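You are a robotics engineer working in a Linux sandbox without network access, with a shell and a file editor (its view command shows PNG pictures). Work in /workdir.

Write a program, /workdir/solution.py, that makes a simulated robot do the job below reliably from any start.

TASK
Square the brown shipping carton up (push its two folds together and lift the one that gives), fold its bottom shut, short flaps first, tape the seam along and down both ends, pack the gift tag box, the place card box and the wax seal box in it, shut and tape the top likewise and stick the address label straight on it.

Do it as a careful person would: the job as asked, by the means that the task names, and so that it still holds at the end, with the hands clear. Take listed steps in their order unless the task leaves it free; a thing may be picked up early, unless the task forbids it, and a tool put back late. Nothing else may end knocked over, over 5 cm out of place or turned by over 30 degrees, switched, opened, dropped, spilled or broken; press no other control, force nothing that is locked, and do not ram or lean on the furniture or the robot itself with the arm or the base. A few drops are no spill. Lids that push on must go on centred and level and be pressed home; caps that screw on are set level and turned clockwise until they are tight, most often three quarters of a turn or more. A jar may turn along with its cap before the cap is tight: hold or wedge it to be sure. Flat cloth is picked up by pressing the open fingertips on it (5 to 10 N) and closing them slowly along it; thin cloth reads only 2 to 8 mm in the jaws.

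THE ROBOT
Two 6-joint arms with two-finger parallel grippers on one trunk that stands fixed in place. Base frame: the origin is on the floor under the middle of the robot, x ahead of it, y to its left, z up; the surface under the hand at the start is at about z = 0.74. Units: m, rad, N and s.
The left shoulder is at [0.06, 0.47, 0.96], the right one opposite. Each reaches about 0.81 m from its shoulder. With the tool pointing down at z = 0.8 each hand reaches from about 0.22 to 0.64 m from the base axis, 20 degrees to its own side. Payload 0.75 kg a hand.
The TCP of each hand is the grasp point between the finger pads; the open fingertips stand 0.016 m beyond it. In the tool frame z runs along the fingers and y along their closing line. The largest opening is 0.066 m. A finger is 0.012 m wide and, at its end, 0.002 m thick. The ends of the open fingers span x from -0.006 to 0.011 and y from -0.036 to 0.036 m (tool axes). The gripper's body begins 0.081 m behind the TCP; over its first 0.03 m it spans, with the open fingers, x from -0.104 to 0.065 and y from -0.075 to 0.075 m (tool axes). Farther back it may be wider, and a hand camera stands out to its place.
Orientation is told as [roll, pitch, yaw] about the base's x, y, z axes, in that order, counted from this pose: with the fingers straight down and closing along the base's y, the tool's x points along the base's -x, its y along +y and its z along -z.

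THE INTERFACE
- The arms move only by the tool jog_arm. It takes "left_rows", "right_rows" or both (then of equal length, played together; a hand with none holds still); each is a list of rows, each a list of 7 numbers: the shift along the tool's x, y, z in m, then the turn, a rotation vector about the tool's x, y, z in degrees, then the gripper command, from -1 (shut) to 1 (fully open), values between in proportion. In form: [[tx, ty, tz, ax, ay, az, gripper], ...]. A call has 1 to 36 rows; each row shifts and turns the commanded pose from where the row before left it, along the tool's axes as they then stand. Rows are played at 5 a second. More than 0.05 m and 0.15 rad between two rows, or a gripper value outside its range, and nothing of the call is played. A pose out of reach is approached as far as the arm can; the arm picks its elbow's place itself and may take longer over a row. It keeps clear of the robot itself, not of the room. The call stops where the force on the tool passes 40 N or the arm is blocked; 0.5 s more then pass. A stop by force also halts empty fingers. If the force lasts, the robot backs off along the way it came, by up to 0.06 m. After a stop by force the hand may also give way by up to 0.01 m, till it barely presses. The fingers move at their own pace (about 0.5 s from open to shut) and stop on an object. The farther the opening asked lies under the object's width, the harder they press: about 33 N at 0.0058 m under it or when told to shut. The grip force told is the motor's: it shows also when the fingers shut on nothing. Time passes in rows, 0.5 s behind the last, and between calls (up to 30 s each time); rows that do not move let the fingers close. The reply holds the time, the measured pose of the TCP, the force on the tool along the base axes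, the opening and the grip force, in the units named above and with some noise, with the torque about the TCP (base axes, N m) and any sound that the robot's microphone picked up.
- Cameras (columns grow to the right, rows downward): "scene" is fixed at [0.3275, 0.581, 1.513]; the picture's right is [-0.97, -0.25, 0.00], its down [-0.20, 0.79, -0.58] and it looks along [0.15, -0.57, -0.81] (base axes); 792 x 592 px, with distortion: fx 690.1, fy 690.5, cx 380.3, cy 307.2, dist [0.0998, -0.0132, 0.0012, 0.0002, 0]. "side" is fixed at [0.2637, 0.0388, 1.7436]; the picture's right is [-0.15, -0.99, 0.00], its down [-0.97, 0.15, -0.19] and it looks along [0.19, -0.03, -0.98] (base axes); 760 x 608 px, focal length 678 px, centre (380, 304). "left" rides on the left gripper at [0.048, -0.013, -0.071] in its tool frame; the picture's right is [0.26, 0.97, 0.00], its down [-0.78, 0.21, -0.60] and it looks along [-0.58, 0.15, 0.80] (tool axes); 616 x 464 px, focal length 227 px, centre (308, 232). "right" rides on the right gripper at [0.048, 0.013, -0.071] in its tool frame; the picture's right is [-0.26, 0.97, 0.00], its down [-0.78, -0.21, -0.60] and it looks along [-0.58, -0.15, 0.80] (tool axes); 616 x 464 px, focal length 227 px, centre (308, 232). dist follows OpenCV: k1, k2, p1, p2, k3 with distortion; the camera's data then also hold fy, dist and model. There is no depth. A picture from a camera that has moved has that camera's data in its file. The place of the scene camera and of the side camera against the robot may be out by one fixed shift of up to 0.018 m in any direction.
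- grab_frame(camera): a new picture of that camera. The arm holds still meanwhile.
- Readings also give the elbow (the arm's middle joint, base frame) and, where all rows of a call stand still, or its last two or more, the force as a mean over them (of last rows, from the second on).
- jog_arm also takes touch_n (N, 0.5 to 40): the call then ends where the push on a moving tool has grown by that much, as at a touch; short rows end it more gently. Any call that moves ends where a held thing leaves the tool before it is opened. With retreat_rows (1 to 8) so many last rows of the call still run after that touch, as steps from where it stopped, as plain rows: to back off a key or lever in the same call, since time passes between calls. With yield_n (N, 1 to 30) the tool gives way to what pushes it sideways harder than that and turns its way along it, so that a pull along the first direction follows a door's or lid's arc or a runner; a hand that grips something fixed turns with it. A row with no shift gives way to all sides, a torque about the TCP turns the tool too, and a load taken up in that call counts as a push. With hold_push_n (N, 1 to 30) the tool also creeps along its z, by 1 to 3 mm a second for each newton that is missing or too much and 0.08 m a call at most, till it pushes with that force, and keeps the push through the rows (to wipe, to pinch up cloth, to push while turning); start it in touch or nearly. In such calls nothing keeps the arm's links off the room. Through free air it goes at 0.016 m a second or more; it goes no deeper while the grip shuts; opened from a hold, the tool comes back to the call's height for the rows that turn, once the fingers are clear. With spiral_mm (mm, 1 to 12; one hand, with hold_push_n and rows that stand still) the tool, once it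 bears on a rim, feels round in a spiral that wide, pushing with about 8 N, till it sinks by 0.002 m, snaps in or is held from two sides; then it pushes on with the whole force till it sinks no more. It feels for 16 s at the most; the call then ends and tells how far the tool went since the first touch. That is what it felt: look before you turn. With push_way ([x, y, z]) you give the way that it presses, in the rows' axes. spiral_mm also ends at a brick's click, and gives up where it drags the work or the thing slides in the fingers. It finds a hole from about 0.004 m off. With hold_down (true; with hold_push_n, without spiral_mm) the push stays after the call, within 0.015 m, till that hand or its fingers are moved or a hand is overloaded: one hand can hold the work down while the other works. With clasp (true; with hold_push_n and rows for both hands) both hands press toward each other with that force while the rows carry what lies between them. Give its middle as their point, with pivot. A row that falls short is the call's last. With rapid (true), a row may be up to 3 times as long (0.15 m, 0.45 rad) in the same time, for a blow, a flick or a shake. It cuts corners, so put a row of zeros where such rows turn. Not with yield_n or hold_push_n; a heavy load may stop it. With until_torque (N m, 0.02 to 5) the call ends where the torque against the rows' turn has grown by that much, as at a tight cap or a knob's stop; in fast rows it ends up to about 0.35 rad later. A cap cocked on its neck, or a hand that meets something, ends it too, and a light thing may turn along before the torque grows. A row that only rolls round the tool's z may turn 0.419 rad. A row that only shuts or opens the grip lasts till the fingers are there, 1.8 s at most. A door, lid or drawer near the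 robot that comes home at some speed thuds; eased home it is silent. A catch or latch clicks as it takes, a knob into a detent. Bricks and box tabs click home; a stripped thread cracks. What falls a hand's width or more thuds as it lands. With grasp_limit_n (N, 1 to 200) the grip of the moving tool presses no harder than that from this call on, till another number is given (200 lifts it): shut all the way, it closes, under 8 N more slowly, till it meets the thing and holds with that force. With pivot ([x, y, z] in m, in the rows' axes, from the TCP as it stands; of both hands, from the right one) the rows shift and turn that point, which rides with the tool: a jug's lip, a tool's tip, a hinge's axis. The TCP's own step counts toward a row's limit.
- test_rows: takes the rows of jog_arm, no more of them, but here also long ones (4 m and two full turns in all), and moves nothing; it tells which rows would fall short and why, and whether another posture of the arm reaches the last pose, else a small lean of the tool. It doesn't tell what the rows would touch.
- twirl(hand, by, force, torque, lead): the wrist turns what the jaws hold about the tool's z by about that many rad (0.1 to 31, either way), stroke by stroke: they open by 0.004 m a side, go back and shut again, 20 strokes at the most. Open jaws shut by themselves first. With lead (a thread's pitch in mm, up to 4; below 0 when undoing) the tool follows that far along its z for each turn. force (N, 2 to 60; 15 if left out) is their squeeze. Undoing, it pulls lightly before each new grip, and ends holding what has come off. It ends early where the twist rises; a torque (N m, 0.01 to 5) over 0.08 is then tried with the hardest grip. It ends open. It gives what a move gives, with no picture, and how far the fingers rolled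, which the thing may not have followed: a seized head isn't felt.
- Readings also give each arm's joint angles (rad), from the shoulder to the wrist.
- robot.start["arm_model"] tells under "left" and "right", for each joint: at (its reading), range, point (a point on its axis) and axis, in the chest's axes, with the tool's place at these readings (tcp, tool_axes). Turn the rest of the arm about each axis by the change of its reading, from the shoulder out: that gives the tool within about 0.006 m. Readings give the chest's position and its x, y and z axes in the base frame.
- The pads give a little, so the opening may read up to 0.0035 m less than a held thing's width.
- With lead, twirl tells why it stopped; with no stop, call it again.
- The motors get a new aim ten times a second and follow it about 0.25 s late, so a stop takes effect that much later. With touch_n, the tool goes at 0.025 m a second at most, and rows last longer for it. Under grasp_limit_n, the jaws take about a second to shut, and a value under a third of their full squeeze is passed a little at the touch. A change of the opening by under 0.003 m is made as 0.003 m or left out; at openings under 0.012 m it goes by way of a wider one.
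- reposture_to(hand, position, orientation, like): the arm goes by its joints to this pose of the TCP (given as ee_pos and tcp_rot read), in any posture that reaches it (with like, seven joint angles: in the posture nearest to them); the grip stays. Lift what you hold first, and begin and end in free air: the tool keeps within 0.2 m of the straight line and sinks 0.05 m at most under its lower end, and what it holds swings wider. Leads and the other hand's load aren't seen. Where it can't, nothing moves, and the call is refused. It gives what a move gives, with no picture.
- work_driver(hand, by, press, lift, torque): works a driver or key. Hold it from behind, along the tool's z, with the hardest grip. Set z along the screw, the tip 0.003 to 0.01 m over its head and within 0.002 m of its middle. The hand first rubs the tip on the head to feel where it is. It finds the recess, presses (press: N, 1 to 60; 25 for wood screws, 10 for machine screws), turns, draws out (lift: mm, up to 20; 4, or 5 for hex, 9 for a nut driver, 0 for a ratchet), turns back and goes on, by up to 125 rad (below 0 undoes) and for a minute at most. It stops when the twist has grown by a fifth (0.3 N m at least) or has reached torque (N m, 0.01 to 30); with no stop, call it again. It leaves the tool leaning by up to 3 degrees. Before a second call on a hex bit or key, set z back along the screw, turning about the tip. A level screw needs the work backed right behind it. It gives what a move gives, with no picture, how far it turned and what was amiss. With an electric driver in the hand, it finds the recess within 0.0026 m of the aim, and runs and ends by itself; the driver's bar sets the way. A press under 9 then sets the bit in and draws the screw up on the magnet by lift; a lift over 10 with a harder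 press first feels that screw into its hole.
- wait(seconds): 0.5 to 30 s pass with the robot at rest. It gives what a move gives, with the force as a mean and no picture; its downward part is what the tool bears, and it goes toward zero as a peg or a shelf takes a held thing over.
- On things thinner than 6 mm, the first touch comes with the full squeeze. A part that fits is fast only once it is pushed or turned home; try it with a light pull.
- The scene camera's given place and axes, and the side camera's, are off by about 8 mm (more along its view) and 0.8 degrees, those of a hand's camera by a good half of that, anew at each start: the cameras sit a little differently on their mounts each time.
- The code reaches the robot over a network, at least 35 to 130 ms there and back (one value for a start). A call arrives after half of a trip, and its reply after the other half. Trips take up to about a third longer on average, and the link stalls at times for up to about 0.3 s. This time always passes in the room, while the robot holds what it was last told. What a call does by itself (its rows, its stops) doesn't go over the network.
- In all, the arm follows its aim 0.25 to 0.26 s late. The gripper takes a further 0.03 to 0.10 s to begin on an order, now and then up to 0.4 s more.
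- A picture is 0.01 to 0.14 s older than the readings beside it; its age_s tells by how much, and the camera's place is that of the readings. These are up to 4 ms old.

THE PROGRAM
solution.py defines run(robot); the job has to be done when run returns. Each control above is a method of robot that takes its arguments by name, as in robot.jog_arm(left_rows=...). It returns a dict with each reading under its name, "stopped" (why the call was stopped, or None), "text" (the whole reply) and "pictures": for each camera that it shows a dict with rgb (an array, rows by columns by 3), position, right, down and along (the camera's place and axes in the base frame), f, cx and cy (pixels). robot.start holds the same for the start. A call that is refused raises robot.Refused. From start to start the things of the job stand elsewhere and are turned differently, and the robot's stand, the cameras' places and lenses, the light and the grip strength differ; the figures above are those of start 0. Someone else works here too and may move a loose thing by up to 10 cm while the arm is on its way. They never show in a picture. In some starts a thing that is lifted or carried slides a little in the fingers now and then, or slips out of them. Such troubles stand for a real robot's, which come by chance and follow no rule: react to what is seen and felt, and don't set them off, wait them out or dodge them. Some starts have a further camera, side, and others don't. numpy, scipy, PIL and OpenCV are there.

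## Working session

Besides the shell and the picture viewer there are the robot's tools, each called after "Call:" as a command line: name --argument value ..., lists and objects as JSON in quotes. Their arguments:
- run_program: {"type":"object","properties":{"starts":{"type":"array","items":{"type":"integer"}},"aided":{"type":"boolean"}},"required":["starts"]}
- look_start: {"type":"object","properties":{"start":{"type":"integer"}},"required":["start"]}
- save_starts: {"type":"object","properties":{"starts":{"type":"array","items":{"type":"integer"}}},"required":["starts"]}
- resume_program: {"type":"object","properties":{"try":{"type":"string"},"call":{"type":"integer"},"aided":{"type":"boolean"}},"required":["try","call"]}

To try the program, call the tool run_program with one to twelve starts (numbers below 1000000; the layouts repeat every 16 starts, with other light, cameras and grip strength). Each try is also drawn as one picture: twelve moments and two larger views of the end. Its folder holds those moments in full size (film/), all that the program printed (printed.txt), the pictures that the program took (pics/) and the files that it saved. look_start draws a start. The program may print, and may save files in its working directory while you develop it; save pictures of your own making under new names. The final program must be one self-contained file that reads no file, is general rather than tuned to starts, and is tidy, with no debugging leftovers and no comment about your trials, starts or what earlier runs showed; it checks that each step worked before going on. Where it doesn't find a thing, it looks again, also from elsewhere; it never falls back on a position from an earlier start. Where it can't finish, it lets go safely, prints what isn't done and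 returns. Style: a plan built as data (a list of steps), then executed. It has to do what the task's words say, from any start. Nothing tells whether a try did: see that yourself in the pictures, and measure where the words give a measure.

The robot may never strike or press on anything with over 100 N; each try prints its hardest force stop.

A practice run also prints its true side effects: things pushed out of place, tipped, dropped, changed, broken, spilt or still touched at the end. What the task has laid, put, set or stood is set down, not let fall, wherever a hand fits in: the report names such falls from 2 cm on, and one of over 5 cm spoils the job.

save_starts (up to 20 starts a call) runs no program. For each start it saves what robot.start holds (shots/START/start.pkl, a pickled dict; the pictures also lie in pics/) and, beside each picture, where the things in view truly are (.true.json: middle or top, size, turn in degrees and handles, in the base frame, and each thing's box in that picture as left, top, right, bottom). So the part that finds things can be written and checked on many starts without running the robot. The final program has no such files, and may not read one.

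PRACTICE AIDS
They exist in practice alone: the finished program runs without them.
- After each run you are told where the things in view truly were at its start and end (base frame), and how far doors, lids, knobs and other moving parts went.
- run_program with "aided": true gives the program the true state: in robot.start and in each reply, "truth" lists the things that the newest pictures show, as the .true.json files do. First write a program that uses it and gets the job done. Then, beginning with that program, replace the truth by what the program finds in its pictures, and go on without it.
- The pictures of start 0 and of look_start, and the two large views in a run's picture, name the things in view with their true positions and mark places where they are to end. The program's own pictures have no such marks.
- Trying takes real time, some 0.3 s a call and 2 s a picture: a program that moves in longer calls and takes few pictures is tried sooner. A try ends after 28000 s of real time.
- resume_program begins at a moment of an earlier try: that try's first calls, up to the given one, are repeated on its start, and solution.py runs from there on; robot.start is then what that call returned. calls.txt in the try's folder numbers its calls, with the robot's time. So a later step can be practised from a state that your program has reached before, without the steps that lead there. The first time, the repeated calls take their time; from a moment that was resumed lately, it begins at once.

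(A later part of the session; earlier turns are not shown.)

```bash
cd /workdir && cat src/m_label.py src/y_plan.py src/z_dev.py dry.py
```

```text
# ---------------------------------------------------------------- the address label

def label_axes(ahead, slope, swing, roll):
    """The hand's axes with the label's end between the pads: it runs ahead and down, and the hand is swung in its plane."""
    R = aim(slant(ahead, slope), roll * np.cross(ahead, EZ))
    return rot(roll * rad(swing) * R[:, 1]) @ R


def label_place(carton):
    """The label's frame on the near top flap, along the seam."""
    return Pose(carton.top - 0.04 * carton.w, carton.level.R @ rot(-SQUARE * EZ))


def laying_path(carton, swing, roll):
    """The label's far end comes down first and the rest follows it; then the fingers draw back."""
    steps = ((-0.013, 0.09), (-0.013, 0.055), (-0.013, 0.04), (-0.0244, 0.009), (-0.045, 0.009), (-0.06, 0.012), (-0.08, 0.04))
    return [tips_at(label_place(carton)((0, along, height)), label_axes(carton.u, 55, swing, roll)) for along, height in steps]


def smoothing_path(carton, lean):
    """The fingertips press the label's far end, its middle and its near end."""
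    def press(along, force, height):
        touch = pressing(label_place(carton)(along * EY), EZ, aim(slant(-carton.u, lean), -carton.u))
        return [touch + height * EZ, touch, touch.pushing(-force * EZ), touch, touch + height * EZ]

    far, middle, near = press(0.028, 6, 0.012), press(0.003, 9, 0.008), press(-0.026, 6, 0.025)
    return [far[0] + (0.05 * EZ + 0.01 * carton.u)] + far + middle + [middle[1] + 0.025 * EZ] + near + [near[-1] + 0.04 * EZ]


def take_label(cell):
    """The left hand pinches the label's free end and peels it off the feeder."""
    arm, feeder = cell.left, cell.known("label feeder")
    ahead, arm.grip, paths = feeder.pose.R[:, 1], grip_for(0.03), []
    options = [(slope, swing, roll) for slope in (55, 45, 35, 27) for swing in (0, 25, -25) for roll in (1, -1)
               if Way(arm, [laying_path(cell.carton, swing, roll)]).ease > 0.1]
    for option in options:
        grasp = tips_at(feeder.pose((0, -0.072, 0.0765)), label_axes(ahead, *option))
        paths.append([grasp + (0.06 * EZ - 0.03 * ahead), grasp + -0.028 * ahead, grasp, grasp + 0.006 * EZ,
                      grasp + (0.03 * EZ - 0.01 * ahead), grasp + 0.09 * EZ])
    way = Way(arm, paths, cell.obstacles("label feeder"), 0.15)
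    cell.approach("label feeder", way)
    cell.move({arm: way.path[2]}, 0.04)
    arm.grip = -1.0
    cell.move({arm: way.path[3]}, 0.008)
    cell.stay([arm], 3)
    cell.move({arm: way.path[4:]}, 0.04)
    cell.label_hold = options[way.choice][1:]
    if agreement(cell.views(*cell.fixed, "left"), is_dark, cell.things["label feeder"].pose(FEEDER.patches[1][1])).mean() < 0.05:
        cell.release([arm], 0.03)
        raise Trouble("the label has not come off the feeder")
    cell.carry(arm, "label")


def stick_label(cell):
    """The left hand lays the label on the top; the right one presses it on, and holds it while the left one lets go."""
    left, right = cell.left, cell.right
    carton = cell.known("carton")
    if not left.carried:
        take_label(cell)
    lay = Way(left, [laying_path(carton, *cell.label_hold)])
    cell.approach("carton", lay)
    cell.move({left: lay.path[2:4]}, 0.03)
    right.grip = grip_for(0.02)
    press = Way(right, [smoothing_path(cell.carton, lean) for lean in (12, 22, 32, 42)])
    cell.begin(press)
    cell.move({right: press.path[2:9]}, 0.035)
    cell.release([left], 0.012)
    cell.move({left: lay.path[4:]}, 0.03)
    cell.move({right: press.path[9:]}, 0.04)
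    cell.watch(carton.top)
    views = cell.views()
    carton = cell.locate(cell.carton, views=views)
    label, support = Thing("label", label_place(carton)).fitted(views, WIDE)
    if support < SEEN or label.pose.gap(label_place(carton))[1] > rad(10):
        raise Trouble("the label does not lie straight on the top")
# ---------------------------------------------------------------- the job

PLAN = [
    ("set the cameras and the arms against the mat", calibrate),
    ("find the things", survey),
    ("lift the flat carton's fold", lift_fold),
    ("square the carton up", bend_square),
    ("stand it with its bottom up", roll_up, "upturned"),
    ("fold the bottom's short flaps", fold_short_flaps),
    ("fold the bottom's long flaps", fold_long_flaps),
    ("tape the bottom", tape_seam),
    ("tip the carton over", tip_over),
    ("stand it upright", roll_up, "upright"),
    *((f"pack the {name}", pack, name) for name in BOXES),
    ("fold the top's short flaps", fold_short_flaps),
    ("fold the top's long flaps", fold_long_flaps),
    ("tape the top", tape_seam),
    ("stick the address label on", stick_label),
]
TRIES = 4


def attempt(cell, text, step, *arguments):
    """Carries a step out, anew after any trouble. Returns whether it came off."""
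    for _ in range(TRIES):
        try:
            step(cell, *arguments)
            return True
        except (Trouble, cell.robot.Refused) as trouble:
            print(f"Trying to {text}: {trouble}")
            with suppress(Trouble, cell.robot.Refused):
                cell.recover()
    return False


def leave(cell):
    """Sets down what is still carried, and takes the hands clear."""
    for arm in cell.arms.values():
        if arm.carried in cell.things:
            put_back(cell, arm)
    if cell.things:
        cell.travel({arm: parked(arm) for arm in cell.arms.values()})


def run(robot):
    cell = Cell(robot)
    failed = next((k for k, step in enumerate(PLAN) if not attempt(cell, *step)), None)
    attempt(cell, "take the hands clear", leave)
    print("The job is done." if failed is None else "Not done: " + "; ".join(text for text, *_ in PLAN[failed:]) + ".")
# ---- dev harness
import os, sys, pickle, time
np.set_printoptions(precision=4, suppress=True, linewidth=200)
LOG=[]; TRUTH={}; NCALL=[0]
def short(n): return n.replace('brown shipping carton','C').replace(' ','_')
class Spy:
    def __init__(s,robot): s._r=robot; s.start=robot.start; s.Refused=robot.Refused; s.rig=None; s.note(robot.start)
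    def note(s,rep):
        for t in rep.get('truth',[]): TRUTH[short(t['name'])]=dict(t,call=NCALL[0])
    def __getattr__(s,name):
        def f(**kw):
            rep=getattr(s._r,name)(**kw); NCALL[0]+=1; s.note(rep)
            if rep['stopped']: print(f'[{NCALL[0]}] STOP',rep['stopped'][:110])
            extra=[l for l in rep['text'].split('\n') if not l.startswith(('stops so far','t:','left_','right_','chest','left joints','right joints','stopped','taken'))]
            if extra: print(f'[{NCALL[0]}]   >>',extra)
            LOG.append(dict(n=NCALL[0],name=name,state=state(s.rig) if s.rig else None,kw={k:v for k,v in kw.items() if not k.endswith('_rows')},hands=[k[:-5] for k in kw if k.endswith('_rows')],
                rep={k:v for k,v in rep.items() if k!='pictures'},
                cams={k:{a:b for a,b in c.items() if a!='rgb'} for k,c in rep.get('pictures',{}).items()},
                arms={h:dict(aim=a.aim.copy(),trend=a.trend.copy(),bias=a.bias.copy(),cmd=(a.command.p,a.command.R),err=a.error.copy(),load=a.load,push=a.push.copy()) for h,a in s.rig.arms.items()} if s.rig else None))
            for k,c in rep.get('pictures',{}).items():
                os.makedirs('im',exist_ok=True); cv2.imwrite(f'im/{NCALL[0]:03d}_{k}.png',np.asarray(c['rgb'])[...,::-1])
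            return rep
        return f
def plain(o):
    if isinstance(o,Arm): return {'@':'ArmRef','hand':o.hand}
    if type(o).__name__ in globals() and hasattr(o,'__dict__'): return {'@':type(o).__name__,**{k:plain(v) for k,v in o.__dict__.items()}}
    if isinstance(o,dict): return {k:plain(v) for k,v in o.items()}
    if isinstance(o,(list,tuple)): return type(o)(plain(v) for v in o)
    return o
def unplain(o,rig=None):
    if isinstance(o,dict):
        if o.get('@')=='ArmRef': return rig.arms[o['hand']]
        if '@' in o:
            x=object.__new__(globals()[o['@']]); x.__dict__.update({k:unplain(v,rig) for k,v in o.items() if k!='@'}); return x
        return {k:unplain(v,rig) for k,v in o.items()}
    if isinstance(o,(list,tuple)): return type(o)(unplain(v,rig) for v in o)
    return o
def state(rig):
    return pickle.loads(pickle.dumps(dict(n=NCALL[0],truth=TRUTH,arms={h:plain(a.__dict__) for h,a in rig.arms.items()},rig=plain({k:v for k,v in rig.__dict__.items() if k not in('robot','reply','arms','left','right')}))))
def checkpoint(rig,name):
    pickle.dump(state(rig),open(f'ck_{name}.pkl','wb')); print(f'== checkpoint {name} call {NCALL[0]} t={rig.reply.get("t")}')
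def restore(robot,path):
    if isinstance(path,tuple):
        import glob
        d=glob.glob(f'/workdir/runs/{path[0]:03d}_'+(f'start{path[2]}' if len(path)>2 else '*'))[0]; e=[e for e in pickle.load(open(d+'/log.pkl','rb')) if e['n']==path[1]][0]
        st=e.get('state')
        if st is None:
            st=pickle.load(open(sorted(glob.glob(d+'/ck_*.pkl'))[0],'rb')); st['n']=e['n']
            for h,a in e['arms'].items(): st['arms'][h].update(aim=a['aim'],trend=a['trend'],bias=a['bias'],command=plain(Pose(*a['cmd'])),push=a['push'],load=a['load'])
    else: st=pickle.load(open(path,'rb'))
    rig=object.__new__(Cell); rig.things={}; rig.doubted=set(); rig.robot=robot; rig.arms={}; rig.reply=robot.start if robot else {}
    for h,d in st['arms'].items():
        a=object.__new__(Arm); a.point=TIP; a.held=[]; a.adrift=a.pinching=False; a.carried=a.grasp=a.lifted=None; a.hold=Pose(); a.__dict__.update(unplain(d)); rig.arms[h]=a
    rig.left,rig.right=rig.arms['left'],rig.arms['right']; rig.__dict__.update(unplain(st['rig'],rig)); NCALL[0]=st['n']; TRUTH.update(st['truth'])
    if robot and 'left_ee_pos' in robot.start and robot.start.get('t'):
        for a in rig.arms.values(): a.read(robot.start)
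    return rig
def say(rig,tag,*arms):
    for a in arms or rig.arms.values():
        p,g=a.pose,a.goal
        print(f"[{NCALL[0]} t={rig.reply['t']}] {tag} {a.hand[0]} tip{np.round(p(TIP),3)} e{np.round((p(TIP)-g(TIP))*1e3,1)} r{np.round(deg(rotvec(p.R@g.R.T)),1)} F{a.force} gap{a.opening}")
def tcarton(tag=''):
    c=TRUTH.get('C_inside'); n=max(v['call'] for v in TRUTH.values())
    print('   ',tag,c['top'],c['yaw'],' '.join(f"{k[2:].replace('_flap','').replace('_bottom','B').replace('_top','T').replace('_wall','W')}={v['now']:.0f}" for k,v in sorted(TRUTH.items()) if 'now' in v and v['call']>=n-1))
def draw(view,blocks,col=(255,0,0),k=1,im=None):
    if im is None: im=cv2.resize(view.rgb[...,::-1],None,fx=k,fy=k,interpolation=cv2.INTER_CUBIC)
    for pose,half in blocks:
        P=pose(CORNERS*half)
        if view.depth(P).min()<0.005: continue
        uv=np.int32(((view.project(P)+0.5)*k-0.5)*16)
        for i in range(8):
            for j in range(i):
                if np.sum(CORNERS[i]!=CORNERS[j])==1: cv2.line(im,tuple(uv[i]),tuple(uv[j]),col,1,cv2.LINE_AA,4)
    return im
def crop(view,im,centre,size,k=1,out=480):
    uv=(view.project(centre)+0.5)*k; r=size/2*view.f[0]/view.depth(centre)*k
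    M=np.array([[out/2/r,0,out/2-uv[0]*out/2/r],[0,out/2/r,out/2-uv[1]*out/2/r]])
    return cv2.warpAffine(im,M,(out,out),flags=cv2.INTER_CUBIC)
def snap(rig,*names):
    return [rig.look(n) for n in names or rig.fixed]
def runplan(cell,first=0,last=99,tries=2):
    for k,(text,step,*args) in enumerate(PLAN):
        if not first<=k<=last: continue
        print(f'--- {k} {text} [call {NCALL[0]} t={cell.reply.get("t")}]'); pickle.dump(state(cell),open(f'ck_{k}.pkl','wb'))
        for n in range(tries):
            try: step(cell,*args); break
            except (Trouble,cell.robot.Refused) as e:
                import traceback; print(f'[{NCALL[0]}] TROUBLE {e} @'+'<'.join(f'{f.name}:{f.lineno}' for f in traceback.extract_tb(sys.exc_info()[2])[:0:-1][:4]))
                if n==tries-1: return False
                with suppress(Trouble,cell.robot.Refused): cell.recover()
    print(f'--- end [call {NCALL[0]} t={cell.reply.get("t")}]'); pickle.dump(state(cell),open(f'ck_end.pkl','wb'))
    if last>=99: leave(cell)
    return True
def brief(t): return cs(t) if isinstance(t,Carton) else f'{t.name} {np.round(t.pose.p,4)} {deg(t.x[2]):.1f}'
def logged(owner,name,f):
    g=getattr(owner,name) if owner else globals()[name]
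    def h(*a,**k):
        r=g(*a,**k); print(f'[{NCALL[0]}]   {name}',f(r,*a)); return r
    setattr(owner,name,h) if owner else globals().__setitem__(name,h)
def trace_on():
    logged(Cell,'spot',lambda r,c,v,g,*a: f'{brief(r[0])} s={r[1]:.2f} d={np.round((r[0].x[:2]-g[0].x[:2])*1e3)}')
    logged(Cell,'check_hold',lambda r,c,a: f'{np.round(a.hold.p,4)} {np.round(deg(rotvec(a.hold.R@(GUN_HOLD if a.carried=="tape gun" else box_hold(a.carried)).R.T)),1)} gap {a.opening}')
    logged(None,'best_site',lambda r,*a: f'{np.round(r[0].x[:2],3)} {deg(r[0].x[2]):.0f} gain {r[1]:.1f}')
    logged(None,'tape_shares',lambda r,*a: f'{np.round(r,2)} tails {tails(*a)}'); logged(None,"seen_inside",lambda r,*a: r)
    logged(None,'gun_legs',lambda r,*a: f'askew {r[1]:.1f}')
def run(robot):
    sys.stdout=open('out.txt','w',buffering=1)
    spy=Spy(robot)
    rig=restore(spy,RESUME) if RESUME else Cell(spy)
    spy.rig=rig
    try: main(rig)
    except Exception as e:
        import traceback; traceback.print_exc(file=sys.stdout)
    finally: pickle.dump(LOG,open('log.pkl','wb'))
RESUME=None
def ortho(view,origin,a,b,ra,rb,k=3000,grid=0.01):
    A=np.arange(ra[0],ra[1],1/k); B=np.arange(rb[1],rb[0],-1/k)
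    P=origin+A[None,:,None]*a+B[:,None,None]*b
    uv=view.project(P).astype(np.float32); im=cv2.remap(np.ascontiguousarray(view.rgb[...,::-1]),uv[...,0],uv[...,1],cv2.INTER_CUBIC)
    if grid:
        ov=im.copy()
        for t in np.arange(np.ceil(ra[0]/grid),ra[1]/grid):
            x=int((t*grid-ra[0])*k); cv2.line(ov,(x,0),(x,im.shape[0]),(255,0,0) if t%5 else (0,0,255),1)
            if t%2==0: cv2.putText(im,f'{t*grid*1000:.0f}',(x-12,12),0,0.4,(0,0,255)); cv2.putText(ov,f'{t*grid*1000:.0f}',(x-12,12),0,0.4,(0,0,255))
        for t in np.arange(np.ceil(rb[0]/grid),rb[1]/grid):
            y=int((rb[1]-t*grid)*k); cv2.line(ov,(0,y),(im.shape[1],y),(255,0,0) if t%5 else (0,0,255),1)
            if t%2==0: cv2.putText(im,f'{t*grid*1000:.0f}',(0,y+4),0,0.4,(0,0,255)); cv2.putText(ov,f'{t*grid*1000:.0f}',(0,y+4),0,0.4,(0,0,255))
        im=cv2.addWeighted(im,0.7,ov,0.3,0)
    return im

SHOTS=[]
def shot(rig,name,centre,size=0.2,tag='',out=380,flip=False):
    v=rig.look(name); im=crop(v,np.ascontiguousarray(v.rgb[...,::-1]),np.asarray(centre,float),size,1,out)
    if flip: im=np.ascontiguousarray(im[::-1,::-1])
    cv2.putText(im,f'{NCALL[0]} {tag}',(4,16),0,0.5,(0,0,255),2); SHOTS.append(im)
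    S=SHOTS+[np.zeros_like(im)]*(-len(SHOTS)%4); cv2.imwrite('shots.png',np.vstack([np.hstack(S[i:i+4]) for i in range(0,len(S),4)])); return v
def lying(x): return level(x)+CARD*EZ
def tilt(d,t): return d*np.sin(rad(t))-EZ*np.cos(rad(t))
def show(views,blocks,centre,size=0.45,tag='',out=380):
    for v in views:
        im=crop(v,draw(v,blocks,k=2),np.asarray(centre,float),size,2,out)
        cv2.putText(im,f'{NCALL[0]} {tag}',(4,16),0,0.5,(0,0,255),2); SHOTS.append(im)
    S=SHOTS+[np.zeros_like(im)]*(-len(SHOTS)%4); cv2.imwrite('shots.png',np.vstack([np.hstack(S[i:i+4]) for i in range(0,len(S),4)]))
def cs(c): return f'{c.stance} {np.round(c.x[:2],4)} {np.round(deg(c.x[2:]),1)}'
def keep(views,name): pickle.dump([plain({k:v for k,v in dict(name=w.name,rgb=w.rgb,f=w.f,c=w.c,dist=w.dist,pose=w.pose,white=w.white).items()}) for w in views],open(f'views_{name}.pkl','wb'))
def kept(path):
    out=[]
    for d in unplain(pickle.load(open(path,'rb'))): out.append(View(d['name'],dict(rgb=d['rgb'],f=d['f'][0],fy=d['f'][1],cx=d['c'][0],cy=d['c'][1],dist=d['dist']),d['pose'],d['white']))
    return out

def gun_err(cell,tag,c=None,off=vec(0.0055,-0.003,0)):
    g=TRUTH['red_tape_gun']; L=cell.left; P=L.pose@GUN_HOLD.inv(); c=c or cell.carton
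    h=vec(*g['handles'][0])-g['centre']; a=lambda v: deg(np.arctan2(v[2],-v@c.u)); d=a(h)-a(P.R@vec(-0.0934,-0.0173,0))
    roller=vec(*g['centre'])+off+P.R@rot(-rad(d)*EZ)@vec(0.1375,-0.0505,0); loc=lambda p: np.round(c.level.R.T@(p-c.top)*1e3).astype(int)
    print(f'[{NCALL[0]}] {tag} lean',round(a(-P.R[:,0])),'+',round(d,1),'roller',loc(P(ROLLER)),loc(roller),'skew',round(g['yaw']-deg(c.x[2])),'F',np.round(c.level.R.T@L.force),'gap',L.opening,'C',TRUTH['C']['centre'][:2],TRUTH['C']['yaw'])
def qs(q): return np.round(deg(q)).astype(int)
def tails(carton,views):
    out=[]
    for k in (1,-1):
        F=[v for v in views if unit(v.pose.p-carton.top-k*END*carton.u)@(k*carton.u)>0.25]
        out.append(max([sum(agreement([v],is_tape,np.array([carton.top+k*END*carton.u-d*EZ for d in np.arange(0.005,0.08,0.01)]))>0.5)*10 for v in F],default=-1))
    return [int(x) for x in out]
def replay(run,start,last,count=4):
    """The cell and its views as they were at the picture calls that end with call `last`."""
    d=f'/workdir/runs/{run:03d}_start{start}'; L={e['n']:e for e in pickle.load(open(d+'/log.pkl','rb'))}; cell=restore(None,(run,last,start))
    class R:
        def grab_frame(s,camera):
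            n=max(n for n in L if n<=last and L[n]['name']=='grab_frame' and camera in L[n]['cams'])
            return dict(pictures={camera:dict(L[n]['cams'][camera],rgb=cv2.imread(f'{d}/im/{n:03d}_{camera}.png')[...,::-1].copy())})
    cell.robot=R(); return cell
# kinematic dry run of the whole plan on saved layouts: arms reach their aim exactly, perception returns what is expected
import sys,os,io,pickle,time
import lib
from lib import *
from functools import partial
W=pickle.load(open(os.environ.get('W','/workdir/worlds16.pkl'),'rb')); START=pickle.load(open('/workdir/shots/15/start.pkl','rb'))
class Refused(Exception): pass
class Fake:
    start=START; Refused=Refused; t=0
    def rep(s):
        r=dict(stopped=None,text='',t=round(s.t,1),heard='')
        for h,a in s.cell.arms.items():
            p=forward(h,a.aim); r[h+'_ee_pos']=p.p; r[h+'_tcp_rot']=Rotation.from_matrix(p.R@DOWN).as_euler('xyz')
            r[h+'_joint angles']=np.insert(a.aim,2,0); r[h+'_finger_gap']=s.width; r[h+'_wrist_force']=[0,0,0]
        return r
    def jog_arm(s,**k): s.t+=0.6+0.2*len(k.get('left_rows') or k.get('right_rows')); return s.rep()
    def wait(s,seconds): s.t+=seconds; return s.rep()
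    def reposture_to(s,**k): return s.rep()
class Dry(Cell):
    def look(s,n): s.pics+=1
    def views(s,*n): s.pics+=len(n) or 4; return [0]
    def spot(s,views,guesses,within=0): return guesses[0],0.9
    def approach(s,name,*ways):
        if name in KINDS: s.robot.width=KINDS[name].width
        s.target=name; super().approach(name,*ways)
    def begin(s,*ways):
        s.free=True; super().begin(*ways); s.free=False
    def play(s,tracks,**o):
        n=max(len(t) for t in tracks.values()); fixed=s.obstacles('carton','board',s.target)
        for k in list(range(0,n,3))+[n-1]:
            qs={a:(tracks[a][min(k,len(tracks[a])-1)][0] if a in tracks else a.aim) for a in s.arms.values()}; B={a:arm_blocks(a,q) for a,q in qs.items()}
            for a in tracks:
                q=qs[a]; note(s,'q3'+a.hand[0],deg(q[2])); note(s,'lim',deg(min((q-Q_LOW).min(),(Q_HIGH-q).min()))); note(s,'table',1e3*clearance(B[a][8:12],s.table)); note(s,'body',1e3*clearance(B[a][:-1],fixed[:1])); note(s,'obst',1e3*clearance(B[a],fixed[1:]),lambda:who(a,B[a],{n:t.blocks() for n,t in s.things.items() if n not in('carton','board',s.target,a.carried)}|dict(leaf=fixed[1:2])))
                if getattr(s,'free',0) and a.carried!='tape gun' and k>2: note(s,'touch',1e3*clearance(B[a],s.carton.blocks()),lambda:who(a,B[a],{f'c{j}':[b] for j,b in enumerate(s.carton.blocks())}))
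            note(s,'arms',1e3*clearance(B[s.left],B[s.right]),lambda:who(s.left,B[s.left],{f'r{j}':[b] for j,b in enumerate(B[s.right])}))
        super().play(tracks,**o)
def who(a,B,T):
    n=min(T,key=lambda n:clearance(B,T[n])); return f'{a.hand[0]}{np.argmin([clearance([b],T[n]) for b in B])}/{n[:5]}'
def note(s,k,v,f=None):
    if k=='obst' and v<4 and f and f().startswith('l9/tape'): return
    if v<s.low.get(k,1e9):
        s.low[k]=v
        if v<WARN[k]:
            fr=sys._getframe(1)
            while fr.f_code.co_name in('play','glide','move','swing','stay','travel','begin','approach','settle','gl','watch','locate','sync','grip','pinch','release'): last=fr.f_code.co_name; fr=fr.f_back
            s.who[k]=f'[{f() if f else ""} {last}:{fr.f_lineno}]'
Carton.fitted=lambda s,*a:(s,0.9); Thing.fitted=lambda s,*a:(s,0.9)
lib.seen_inside=lambda *a:True; lib.tape_shares=lambda *a:(1,1,1); lib.agreement=lambda *a:np.ones(1)
for f in ('slide',):
    def wrapd(f,g):
        def h(cell,*a,**k): cell.tags.append(f if f=='slide' else f'push{a[1]:.2f}'); return g(cell,*a,**k)
        return h
    setattr(lib,f,wrapd(f,getattr(lib,f)))
_gl=lib.gun_legs
def gl(c,a,h): r=_gl(c,a,h); note(CELL[0],'-askew',-r[1]*10); return r
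lib.gun_legs=gl; CELL=[None]
_hw=lib.holder_way
def hw(c,legs):
    w,p=_hw(c,legs); K=c.carton; d=K.x[:2]-shoulder('left')[:2]; T=w.arm.trace(w.path,w.q)
    passing=[b for q,_ in legs["over"][-3:]+legs["start"][::2] for b in arm_blocks(c.left,q)]
    c.tags.append(f'd{norm(d):.2f}a{deg(np.arctan2(d[1],d[0])-K.x[2]):.0f}k{-c.low["-askew"]/10:.1f} H{p}q3={deg(min(q[2] for q in T)):.0f}r{1e3*clearance(passing,arm_blocks(w.arm,T[-2])):.0f}'); return w,p
lib.holder_way=hw
WARN=dict(touch=5,table=4,q3l=41,q3r=41,lim=6,body=3,obst=4,arms=0); WARN['-askew']=-15
def dry(s,verbose):
    w=W[s]; robot=Fake(); robot.width=0; cell=robot.cell=CELL[0]=Dry(robot); cell.mat=w['mat']; cell.pics=0; cell.target=None
    for a in cell.arms.values(): a.aim=a.q=parked(a); a.command=forward(a.hand,a.aim)
    cell.things={n:Carton('lying',x) if n=='carton' else Thing(n).at(x) for n,x in w.items() if n!='mat'}
    b=np.array([w[n] for n in BOXES]); cell.things['board']=Thing('board').at(np.r_[b[:,:2].mean(0),b[0,2]])
    out=[]; t=time.time()
    for k,(text,step,*args) in list(enumerate(PLAN+[('leave',leave)]))[2:]:
        cell.low={}; cell.who={}; cell.tags=[]; err=None
        try: step(cell,*args)
        except Trouble as e:
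            import traceback; err=f'{e} @'+'<'.join(f'{f.name}:{f.lineno}' for f in traceback.extract_tb(sys.exc_info()[2])[:0:-1][:4])
        bad=' '.join(f'{n}={v:.0f}{cell.who.get(n,"")}' for n,v in cell.low.items() if v<WARN[n] or verbose)
        c=cell.carton.x; where=f'({c[0]:.2f},{c[1]:.2f},{deg(c[2]):.0f})' if cell.tags or step is roll_up else ''
        if bad or err or where: out.append(f'{k}:{step.__name__[:10]}{where}{"".join("+"+t for t in cell.tags)} {bad}'+(f' FAIL {err}' if err else ''))
        if err: break
    return f'#{s} t={robot.t:.0f} p={cell.pics} cpu={time.time()-t:.0f} '+(' | ' if not verbose else '\n').join(out)
if __name__=='__main__':
    from multiprocessing import Pool
    S=[int(a) for a in sys.argv[1:] if a[0]!='-'] or list(W)
    with Pool(2) as p:
        for r in p.imap(partial(dry,verbose='-v' in sys.argv),S): print(r,flush=True)
```

```bash
cd /workdir && for d in runs/081_start*; do echo "== $d"; grep -h "TROUBLE\|STOP\|tape_shares\|--- end\|Error\|check_hold" $d/out.txt | cut -c1-190; done; ls runs | tail -12; du -sh runs; df -h /workdir | tail -1
```

```text
== runs/081_start17
[192]   check_hold [-0.0797 -0.0243 -0.0028] [-0.2  3.5 -0.4] gap 0.0217
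[230]   check_hold [-0.0797 -0.0243 -0.0028] [-0.2  3.5 -0.4] gap 0.0223
[244]   tape_shares [1. 0. 1.] tails [60, 40]
[244] TROUBLE the tape does not run along the seam and down both ends @tape_seam:1981
[254] TROUBLE the work is out of reach @begin:1126<approach:1134<take:1599<tape_seam:1973
[264] TROUBLE the work is out of reach @begin:1126<approach:1134<take:1599<tape_seam:1973
== runs/081_start20
[195]   check_hold [-0.0801 -0.0273  0.0004] [-0.7  0.6  0.5] gap 0.0217
[233]   check_hold [-0.0811 -0.0264  0.0015] [-1.4  3.1  1.4] gap 0.0225
[247]   tape_shares [1.   0.98 1.  ] tails [60, 60]
[294] TROUBLE the gift tag box is not where it was @approach:1141<take:1599<pack:1669
[317] TROUBLE the gift tag box is not where it was @approach:1141<take:1599<pack:1669
[340] TROUBLE the gift tag box is not where it was @approach:1141<take:1599<pack:1669
== runs/081_start22
[178]   check_hold [-0.0797 -0.0276 -0.0009] [0. 0. 0.] gap 0.0218
[186] TROUBLE the carton is not where it was @approach:1141<run_tape:1933<tape_seam:1974
[195]   check_hold [-0.08   -0.0276  0.0026] [0.3 1.1 0.1] gap 0.0218
[254]   check_hold [-0.0797 -0.0276 -0.0009] [0. 0. 0.] gap 0.0218
[262] TROUBLE the carton is not where it was @approach:1141<run_tape:1933<tape_seam:1974
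[271]   check_hold [-0.0786 -0.0275  0.0029] [0.1 1.4 0.2] gap 0.0218
[330]   check_hold [-0.0797 -0.0276 -0.0009] [0. 0. 0.] gap 0.0218
[338] TROUBLE the carton is not where it was @approach:1141<run_tape:1933<tape_seam:1974
== runs/081_start24
[174]   check_hold [-0.0791 -0.024  -0.0017] [ 0.1 -0.8  0.3] gap 0.0218
[182] TROUBLE the carton is not where it was @approach:1141<run_tape:1933<tape_seam:1974
[192]   check_hold [-0.0792 -0.0258 -0.001 ] [-0.1  0.   1. ] gap 0.0218
[231]   check_hold [-0.081  -0.023   0.0001] [-1.   4.1  2.1] gap 0.0229
[245]   tape_shares [1.   0.94 1.  ] tails [60, 60]
[304]   check_hold [0.0012 0.0165 0.0126] [ 0.2  0.  -0.1] gap 0.0488
[338]   check_hold [ 0.0008 -0.0198  0.0233] [  0.1  -2.8 179.9] gap 0.0559
[372]   check_hold [0.0006 0.0045 0.0172] [ -0.    0.1 179.9] gap 0.044
[405] TROUBLE the short flaps have not stayed folded @fold_short_flaps:1770
[429] TROUBLE the short flaps have not stayed folded @fold_short_flaps:1770
[453] TROUBLE the short flaps have not stayed folded @fold_short_flaps:1770
== runs/081_start25
[74] TROUBLE the carton is still flat @lift_fold:1458
[104] TROUBLE the carton is still flat @lift_fold:1458
[278]   check_hold [-0.0811 -0.0258  0.0006] [ 0.3  1.1 -0.5] gap 0.0217
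[317]   check_hold [-0.0808 -0.0254 -0.002 ] [-1.2  1.8  0.6] gap 0.0226
[331]   tape_shares [1.   0.99 1.  ] tails [60, 60]
[390]   check_hold [0.001  0.0158 0.0137] [-1.7 -0.1 -0.3] gap 0.049
[424]   check_hold [-0.0006  0.02    0.0196] [-0.5 -0.   0.2] gap 0.0555
[458]   check_hold [0.0007 0.0027 0.0181] [ 1.2 -0.1  0.2] gap 0.044
[571] STOP stopped in row 5 (left hand): the held thing left the tool; the commanded pose is now the measured one
[571] TROUBLE a move was cut short: stopped in row 5 (left hand): the held thing left the tool; the commanded pose is now the measured one @play:526<glide:538<move:552<take:1609
[599]   check_hold [-0.0797 -0.0277 -0.0005] [0.2 2.  0.6] gap 0.0217
[638]   check_hold [-0.0797 -0.0304 -0.0013] [-0.6  4.   2. ] gap 0.022
[655]   tape_shares [1.   0.99 1.  ] tails [80, 80]
--- end [call 698 t=952.4]
== runs/081_start28
[173]   check_hold [-0.0802 -0.026   0.0021] [-1.4  2.   0.5] gap 0.0219
[211]   check_hold [-0.0802 -0.026   0.0021] [-1.4  2.   0.5] gap 0.0235
[225]   tape_shares [1.   0.98 1.  ] tails [60, 60]
[279]   check_hold [0.0009 0.0167 0.02  ] [ 1.6 -0.  -0.6] gap 0.0489
[308]   check_hold [ 0.0009 -0.0142  0.0153] [  -0.1    1.6 -179.9] gap 0.0532
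[337]   check_hold [-0.0004 -0.0043  0.0206] [   0.2    3.5 -179.9] gap 0.044
[424]   check_hold [-0.0814 -0.0266  0.0035] [-0.1  1.3 -0.1] gap 0.0216
[462]   check_hold [-0.0814 -0.0266  0.0035] [-0.1  1.3 -0.1] gap 0.0235
[476]   tape_shares [1. 0. 1.] tails [-1, 80]
[476] TROUBLE the tape does not run along the seam and down both ends @tape_seam:1981
[502]   check_hold [-0.0792 -0.0274  0.0024] [-0.7  1.6  0.1] gap 0.0219
[539]   check_hold [-0.0792 -0.0274  0.0024] [-0.7  1.6  0.1] gap 0.0235
[553]   tape_shares [1. 0. 1.] tails [-1, 80]
[553] TROUBLE the tape does not run along the seam and down both ends @tape_seam:1981
[579]   check_hold [-0.0802 -0.0274  0.0019] [-0.2  2.   0.2] gap 0.0219
[616]   check_hold [-0.0802 -0.0274  0.0019] [-0.2  2.   0.2] gap 0.024
[630]   tape_shares [1. 0. 1.] tails [-1, 80]
[630] TROUBLE the tape does not run along the seam and down both ends @tape_seam:1981
== runs/081_start30
[180]   check_hold [-0.08   -0.0247 -0.    ] [-0.5 -0.2  0.2] gap 0.0218
[217]   check_hold [-0.08   -0.0247 -0.    ] [-0.5 -0.2  0.2] gap 0.0234
[231]   tape_shares [0.99 0.99 0.99] tails [60, 40]
[285]   check_hold [-0.0005  0.0147  0.0155] [-0.3  0.  -0.2] gap 0.049
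[314]   check_hold [ 0.001  -0.0233  0.0144] [ -0.1  -6.7 179.8] gap 0.0533
[343]   check_hold [-0.0012  0.0036  0.0167] [-0.8 -0.1 -0.1] gap 0.044
[430]   check_hold [-0.0812 -0.0265 -0.0003] [-0.5  0.6  1.1] gap 0.022
[467]   check_hold [-0.0812 -0.0265 -0.0003] [-0.5  0.6  1.1] gap 0.0229
[481]   tape_shares [0.99 0.   1.  ] tails [-1, 80]
[481] TROUBLE the tape does not run along the seam and down both ends @tape_seam:1981
[507]   check_hold [-0.0803 -0.0263  0.0015] [-1.   2.   0.2] gap 0.0218
[545]   check_hold [-0.0803 -0.0263  0.0015] [-1.   2.   0.2] gap 0.0233
[559]   tape_shares [1. 0. 1.] tails [-1, 80]
[559] TROUBLE the tape does not run along the seam and down both ends @tape_seam:1981
[585]   check_hold [-0.0801 -0.026   0.0025] [-1.1  1.2 -0. ] gap 0.0218
[624]   check_hold [-0.0801 -0.026   0.0031] [-1.4  8.   1.8] gap 0.0221
[638]   tape_shares [0.99 0.   1.  ] tails [-1, 80]
[638] TROUBLE the tape does not run along the seam and down both ends @tape_seam:1981
== runs/081_start31
[195]   check_hold [-0.0797 -0.0276 -0.0009] [0. 0. 0.] gap 0.0215
[234]   check_hold [-0.0797 -0.0276 -0.0009] [0. 0. 0.] gap 0.0222
[248]   tape_shares [0.9  0.98 1.  ] tails [60, 60]
[302]   check_hold [-0.0001  0.0163  0.0188] [-0.4  0.3 -0.2] gap 0.0491
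[331]   check_hold [-0.0001 -0.0184  0.0201] [ -0.4   0.1 179.9] gap 0.0534
[360]   check_hold [0.0001 0.0052 0.0165] [-3.2 -0.1  0.1] gap 0.0441
[447]   check_hold [-0.0797 -0.0276 -0.0009] [0. 0. 0.] gap 0.0218
[486]   check_hold [-0.0797 -0.0276 -0.0009] [0. 0. 0.] gap 0.0226
[500]   tape_shares [1. 0. 1.] tails [-1, 80]
[500] TROUBLE the tape does not run along the seam and down both ends @tape_seam:1981
[526]   check_hold [-0.0797 -0.0276 -0.0009] [0. 0. 0.] gap 0.0215
[564]   check_hold [-0.0797 -0.0276 -0.0009] [0. 0. 0.] gap 0.0222
[578]   tape_shares [1. 0. 1.] tails [-1, 80]
[578] TROUBLE the tape does not run along the seam and down both ends @tape_seam:1981
[604]   check_hold [-0.0797 -0.0276 -0.0009] [0. 0. 0.] gap 0.0218
[641]   check_hold [-0.0797 -0.0276 -0.0009] [0. 0. 0.] gap 0.0218
[655]   tape_shares [1. 0. 1.] tails [-1, 80]
[655] TROUBLE the tape does not run along the seam and down both ends @tape_seam:1981
076_start6
077_start6
078_start6
079_start6
081_start17
081_start20
081_start22
081_start24
081_start25
081_start28
081_start30
081_start31
4.6G	runs
/dev/vda        252G  6.6G   75G   9% /
```

```bash
cd /workdir && cat ed.py && cat ev && cat sl.py && cat ct.py && python3 - <<'E'
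import pickle,numpy as np
W=pickle.load(open('worlds16.pkl','rb'))
for s,w in W.items():
    print(s,' '.join(f"{n[:5]}({x[0]:.2f},{x[1]:.2f},{np.degrees(x[2]):.0f})" if n!='mat' else f'mat({x[0]:.2f},{x[1]:.2f})' for n,x in w.items() if n in('mat','tape gun','label feeder','carton','gift tag box')))
E
```

```text
def sub(f,a,b):
    f='/workdir/src/'+f+'.py'; s=open(f).read(); assert s.count(a)==1,(f,a,s.count(a)); open(f,'w').write(s.replace(a,b))
def between(f,a,b,new):
    f='/workdir/src/'+f+'.py'; s=open(f).read(); i=s.index(a); j=s.index(b,i) if b else len(s); open(f,'w').write(s[:i]+new+s[j:])
#!/bin/bash
# ev run: the events of all starts of a run
cd /workdir; for d in runs/$(printf %03d $1)_*; do echo "## $d"; grep -E "TROUBLE|STOP|heard|shares|reach|Error|^--- end|check_hold .* 0.02[0-9]*$" $d/out.txt | sed "s/  *>> \['heard: / /; s/'\]//" | cut -c1-${W:-170} | awk '/^\[[0-9]+\] (rip|snap|thud)/{printf "%s ",$0;n=1;next}{if(n)print "";n=0;print}'; done
# sl.py run start : true place of carried things in the hand's frame, per call
import sys; from lib import *
r,s=map(int,sys.argv[1:3]); L=pickle.load(open(f'runs/{r:03d}_start{s}/log.pkl','rb')); last={}
for e in L:
    if not e['state']: continue
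    for h in SIDE:
        a=e['state']['arms'][h]; n=a['carried']
        if not n or h+'_ee_pos' not in e['rep']: continue
        t=[t for t in e['rep'].get('truth',[]) if t['name'].endswith(n)]
        if not t: continue
        P=read_pose(e['rep'],h); q=inverse(h,P,np.delete(e['rep'][h+'_joint angles'],2))[0]; P=forward(h,q+a['error'][:6])+a['error'][6:9]; H=unplain(a['hold']); G=P@(GUN_HOLD if n=='tape gun' else H).inv()
        T0=[x for x in L[0]['rep'].get('truth',[])]
        pts=np.array([t[0]['centre']]+t[0].get('handles',[])[:1])+np.array(eval(sys.argv[3]))
        v=np.round(G.inv()(pts).ravel()*1e3).astype(int)
        if n not in last or np.abs(v-last[n]).max()>5: print(e['n'],n[:4],v,round(e['rep'][h+'_finger_gap']*1e3,1),end=' | '); last[n]=v
# ct.py run start a b : calls at which the carton (or any thing) moved
import pickle,sys,numpy as np
r,s,a,b=map(int,sys.argv[1:5]); last={}
for e in pickle.load(open(f'runs/{r:03d}_start{s}/log.pkl','rb')):
    for t in e['rep'].get('truth',[]):
        n=t['name']
        if 'now' in t or n=='brown shipping carton' or n=='red tape gun': continue
        p=np.r_[t.get('top') or t['centre'],t['yaw']/400]
        if n in last and a<=e['n']<=b and np.abs(p-last[n][0]).max()>0.0035: print(f"[{last[n][1]}-{e['n']}] {e['name']} {e['hands']} t={e['rep'].get('t')} {n[-13:]} {last[n][0][:3]} {last[n][0][3]*400:.0f} -> {p[:3]} {t['yaw']}")
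        last[n]=(p,e['n'])
0 mat(0.52,0.10) tape (0.58,0.40,-88) label(0.42,0.38,-90) gift (0.48,-0.36,73) carto(0.44,0.10,-69)
1 mat(0.61,0.14) tape (0.68,0.45,-90) label(0.48,0.48,-76) gift (0.63,-0.34,154) carto(0.54,0.20,-104)
2 mat(0.56,0.08) tape (0.64,0.39,-90) label(0.48,0.34,-79) gift (0.52,-0.25,-111) carto(0.49,0.14,-82)
3 mat(0.52,0.09) tape (0.59,0.41,-90) label(0.38,0.34,-80) gift (0.43,-0.31,15) carto(0.45,0.06,-81)
4 mat(0.48,0.08) tape (0.54,0.42,-86) label(0.36,0.43,-95) gift (0.38,-0.23,-39) carto(0.42,0.14,-94)
5 mat(0.48,0.08) tape (0.56,0.39,-90) label(0.36,0.34,-73) gift (0.41,-0.29,-17) carto(0.43,0.08,-103)
6 mat(0.45,-0.07) tape (0.52,0.26,-88) label(0.33,0.26,-118) gift (0.50,-0.46,-141) carto(0.42,0.01,-95)
7 mat(0.50,0.03) tape (0.57,0.35,-91) label(0.35,0.35,-81) gift (0.42,-0.43,69) carto(0.44,0.09,-97)
8 mat(0.45,-0.07) tape (0.51,0.24,-88) label(0.33,0.22,-111) gift (0.43,-0.43,-111) carto(0.41,-0.04,-82)
9 mat(0.47,-0.00) tape (0.54,0.28,-90) label(0.37,0.26,-100) gift (0.47,-0.32,-104) carto(0.40,0.03,-60)
10 mat(0.51,0.03) tape (0.58,0.34,-86) label(0.36,0.29,-94) gift (0.38,-0.40,53) carto(0.46,0.08,-95)
11 mat(0.56,0.04) tape (0.64,0.35,-90) label(0.47,0.28,-60) gift (0.51,-0.28,-16) carto(0.49,0.06,-99)
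12 mat(0.46,0.08) tape (0.52,0.38,-87) label(0.33,0.38,-108) gift (0.46,-0.35,-155) carto(0.41,0.12,-83)
13 mat(0.52,-0.03) tape (0.58,0.29,-92) label(0.41,0.29,-66) gift (0.39,-0.47,62) carto(0.47,0.00,-88)
14 mat(0.52,-0.02) tape (0.60,0.29,-90) label(0.41,0.26,-107) gift (0.43,-0.32,-23) carto(0.48,0.05,-95)
15 mat(0.52,-0.02) tape (0.59,0.29,-90) label(0.43,0.26,-103) gift (0.61,-0.35,-165) carto(0.49,0.03,-87)
```

```bash
cd /workdir && sed -n '/--- 2/,/--- 4/p' runs/081_start25/out.txt | cut -c1-170; cat lg.py; python3 lg.py 81 25 48 68 | cut -c1-200
```

```text
--- 2 lift the flat carton's fold [call 36 t=41.9]
[36]   best_site [0.483 0.01 ] -85 gain 88.8
[43]   spot lying [0.3925 0.0192] [-59.5   2.2  -0.2  -5.8  -0.8  -0.3] s=0.78 d=[-1.  1.]
[51]   spot lying [0.4833 0.0059] [-83.7   2.    2.6  -1.   -2.6  -5.3] s=0.79 d=[ 0. -4.]
[58]   spot lying [0.4833 0.0068] [-83.8   2.   -0.   -4.1  -0.9  -5.9] s=0.83 d=[-0.  1.]
[67]   spot lying [0.4888 0.0117] [-81.4   1.8   0.2  -4.6  -1.2  -7.8] s=0.82 d=[5. 5.]
[74]   spot lying [0.4869 0.0128] [-80.1   2.    1.8  -0.9  -2.1  -8.6] s=0.79 d=[4. 6.]
[74] TROUBLE the carton is still flat @lift_fold:1458
[79]   spot lying [0.4868 0.0128] [-80.    2.    2.4  -0.6  -2.5 -10.6] s=0.80 d=[-0. -0.]
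[79]   best_site [0.483 0.01 ] -85 gain 0.6
[86]   spot lying [0.4867 0.0139] [-80.1   2.    0.2  -3.7  -0.3  -9.5] s=0.85 d=[-0.  1.]
[95]   spot lying [0.4932 0.0214] [-78.1  25.9   0.5  -0.6  -0.2  -5.7] s=0.70 d=[6. 8.]
[104]   spot lying [0.4933 0.0207] [-78.1   1.9   1.9  -0.   -2.4 -10.7] s=0.77 d=[7. 7.]
[104] TROUBLE the carton is still flat @lift_fold:1458
[109]   spot lying [0.4932 0.0209] [-78.1   2.    2.   -0.2  -2.4 -11.2] s=0.77 d=[-0.  0.]
[109]   best_site [0.483 0.01 ] -85 gain 1.1
[116]   spot lying [0.493  0.0217] [-78.2   2.1   2.   -3.5  -0.6  -9.5] s=0.78 d=[-0.  1.]
[124]   spot lying [0.4854 0.0081] [-84.1   1.9   2.8  -1.   -2.6 -11.6] s=0.81 d=[ 2. -2.]
[131]   spot lying [0.4854 0.0092] [-84.3   1.9  -0.2  -3.7  -0.7  -9.7] s=0.84 d=[0. 1.]
[140]   spot lying [0.4891 0.0101] [-84.   29.7  -0.1  -1.4   0.4  -7.9] s=0.66 d=[4. 1.]
[149]   spot lying [0.4894 0.0099] [-83.5  42.3   1.9   1.2  -1.8  -4.8] s=0.83 d=[4. 1.]
--- 3 square the carton up [call 149 t=174.2]
[149]   best_site [ 0.483 -0.046] -95 gain 6.9
[158]   spot lying [0.4893 0.01  ] [-83.6  42.6   1.7   0.3  -1.4  -3.3] s=0.78 d=[-0.  0.]
[171]   spot lying [ 0.4903 -0.0481] [-93.2  40.8   1.2   2.3  -2.2  -2.6] s=0.73 d=[ 7. -2.]
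[178]   spot lying [ 0.4906 -0.0482] [-93.3  40.8   0.1   0.6  -1.6  -1.4] s=0.63 d=[ 0. -0.]
[188]   spot lying [ 0.4914 -0.043 ] [-92.   91.2   2.1  -1.5  -1.7   2.6] s=0.82 d=[1. 5.]
--- 4 stand it with its bottom up [call 188 t=231.2]
# lg.py run start first last: per-call state from the log
import sys,glob; from lib import *
d=glob.glob(f'/workdir/runs/{int(sys.argv[1]):03d}_start{sys.argv[2]}')[0]; L=pickle.load(open(d+'/log.pkl','rb'))
for e in L:
    if int(sys.argv[3])<=e['n']<=int(sys.argv[4]) and e['name']!='grab_frame':
        r=e['rep']; out=[]
        for h in (sys.argv[5:] or e['hands'] or SIDE):
            a=e['arms'][h]; q=inverse(h,read_pose(r,h),np.delete(r[h+'_joint angles'],2))[0]; P=forward(h,q+a['err'][:6])+a['err'][6:9]; G=forward(h,a['aim']+a['err'][:6])+a['err'][6:9]
            out.append(f"{h[0]} {np.round(P(TIP),3)} e{np.round((P(TIP)-G(TIP))*1e3).astype(int)} r{np.round(deg(rotvec(P.R@G.R.T))).astype(int)} q{qs(q)} F{np.round(r[h+'_wrist_force']).astype(int)} g{r[h+'_finger_gap']*1e3:.1f}")
        print(e['n'],e['name'][:4],r['t'],' | '.join(out),r.get('heard',''))
52 jog_ 64.8 l [ 0.354 -0.034  0.844] e[-2  0  2] r[ 0 -1  0] q[ 75  49  62 -46  68   8] F[-3 14  2] g0.0 | r [ 0.485 -0.262  0.84 ] e[ 2  2 -1] r[1 0 0] q[ 19  30  89  17  63 -86] F[-10  -4   0] g0.0
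53 jog_ 65.8 l [ 0.355 -0.035  0.763] e[-1 -2  1] r[0 0 0] q[ 74  58  61 -49  63  14] F[-4 13  4] g0.0 | r [ 0.483 -0.262  0.76 ] e[ 0  1 -1] r[0 0 0] q[ 19  38  91  20  52 -91] F[3 1 3] g0.0 
54 jog_ 66.6 l [ 0.355 -0.033  0.758] e[ 0  0 -4] r[0 0 0] q[ 74  59  61 -49  63  14] F[  5 -16  -8] g0.0 | r [ 0.482 -0.264  0.759] e[-1  0 -2] r[0 0 0] q[ 19  38  91  19  52 -90] F[-1  0  2] g0.0 
59 jog_ 68.7 l [ 0.356 -0.031  0.74 ] e[ 0  1 -2] r[0 0 0] q[ 74  60  61 -49  62  15] F[-5 18 10] g0.0 | r [ 0.481 -0.262  0.741] e[-1  0  0] r[0 0 0] q[ 19  40  92  20  50 -91] F[-3 -2 13] g0.0 
60 jog_ 69.5 l [ 0.356 -0.031  0.742] e[-1  2 -5] r[1 0 0] q[ 74  60  61 -49  62  14] F[ 0 -3 -6] g0.0 | r [ 0.479 -0.263  0.741] e[-3  0 -2] r[0 1 0] q[ 19  40  91  20  51 -91] F[ 5  1 -6] g0.0 
61 jog_ 70.3 l [ 0.357 -0.034  0.747] e[ 0 -2  1] r[-1  0  0] q[ 74  60  61 -49  62  15] F[  3 -11  -7] g0.0 
62 jog_ 72.1 l [ 0.373 -0.036  0.752] e[ 1 -5  8] r[-1 -1  0] q[ 73  60  60 -50  61  14] F[-5  3 11] g0.0 
63 jog_ 75.9 r [ 0.472 -0.223  0.81 ] e[-7 10  1] r[0 1 1] q[  15   35   94   46   60 -111] F[ 6  3 -6] g0.0 
68 jog_ 80.2 r [ 0.485 -0.251  0.748] e[4 3 6] r[ 0 -1  0] q[ 20  40  90  20  51 -90] F[-6 -3  9] g0.0 
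```

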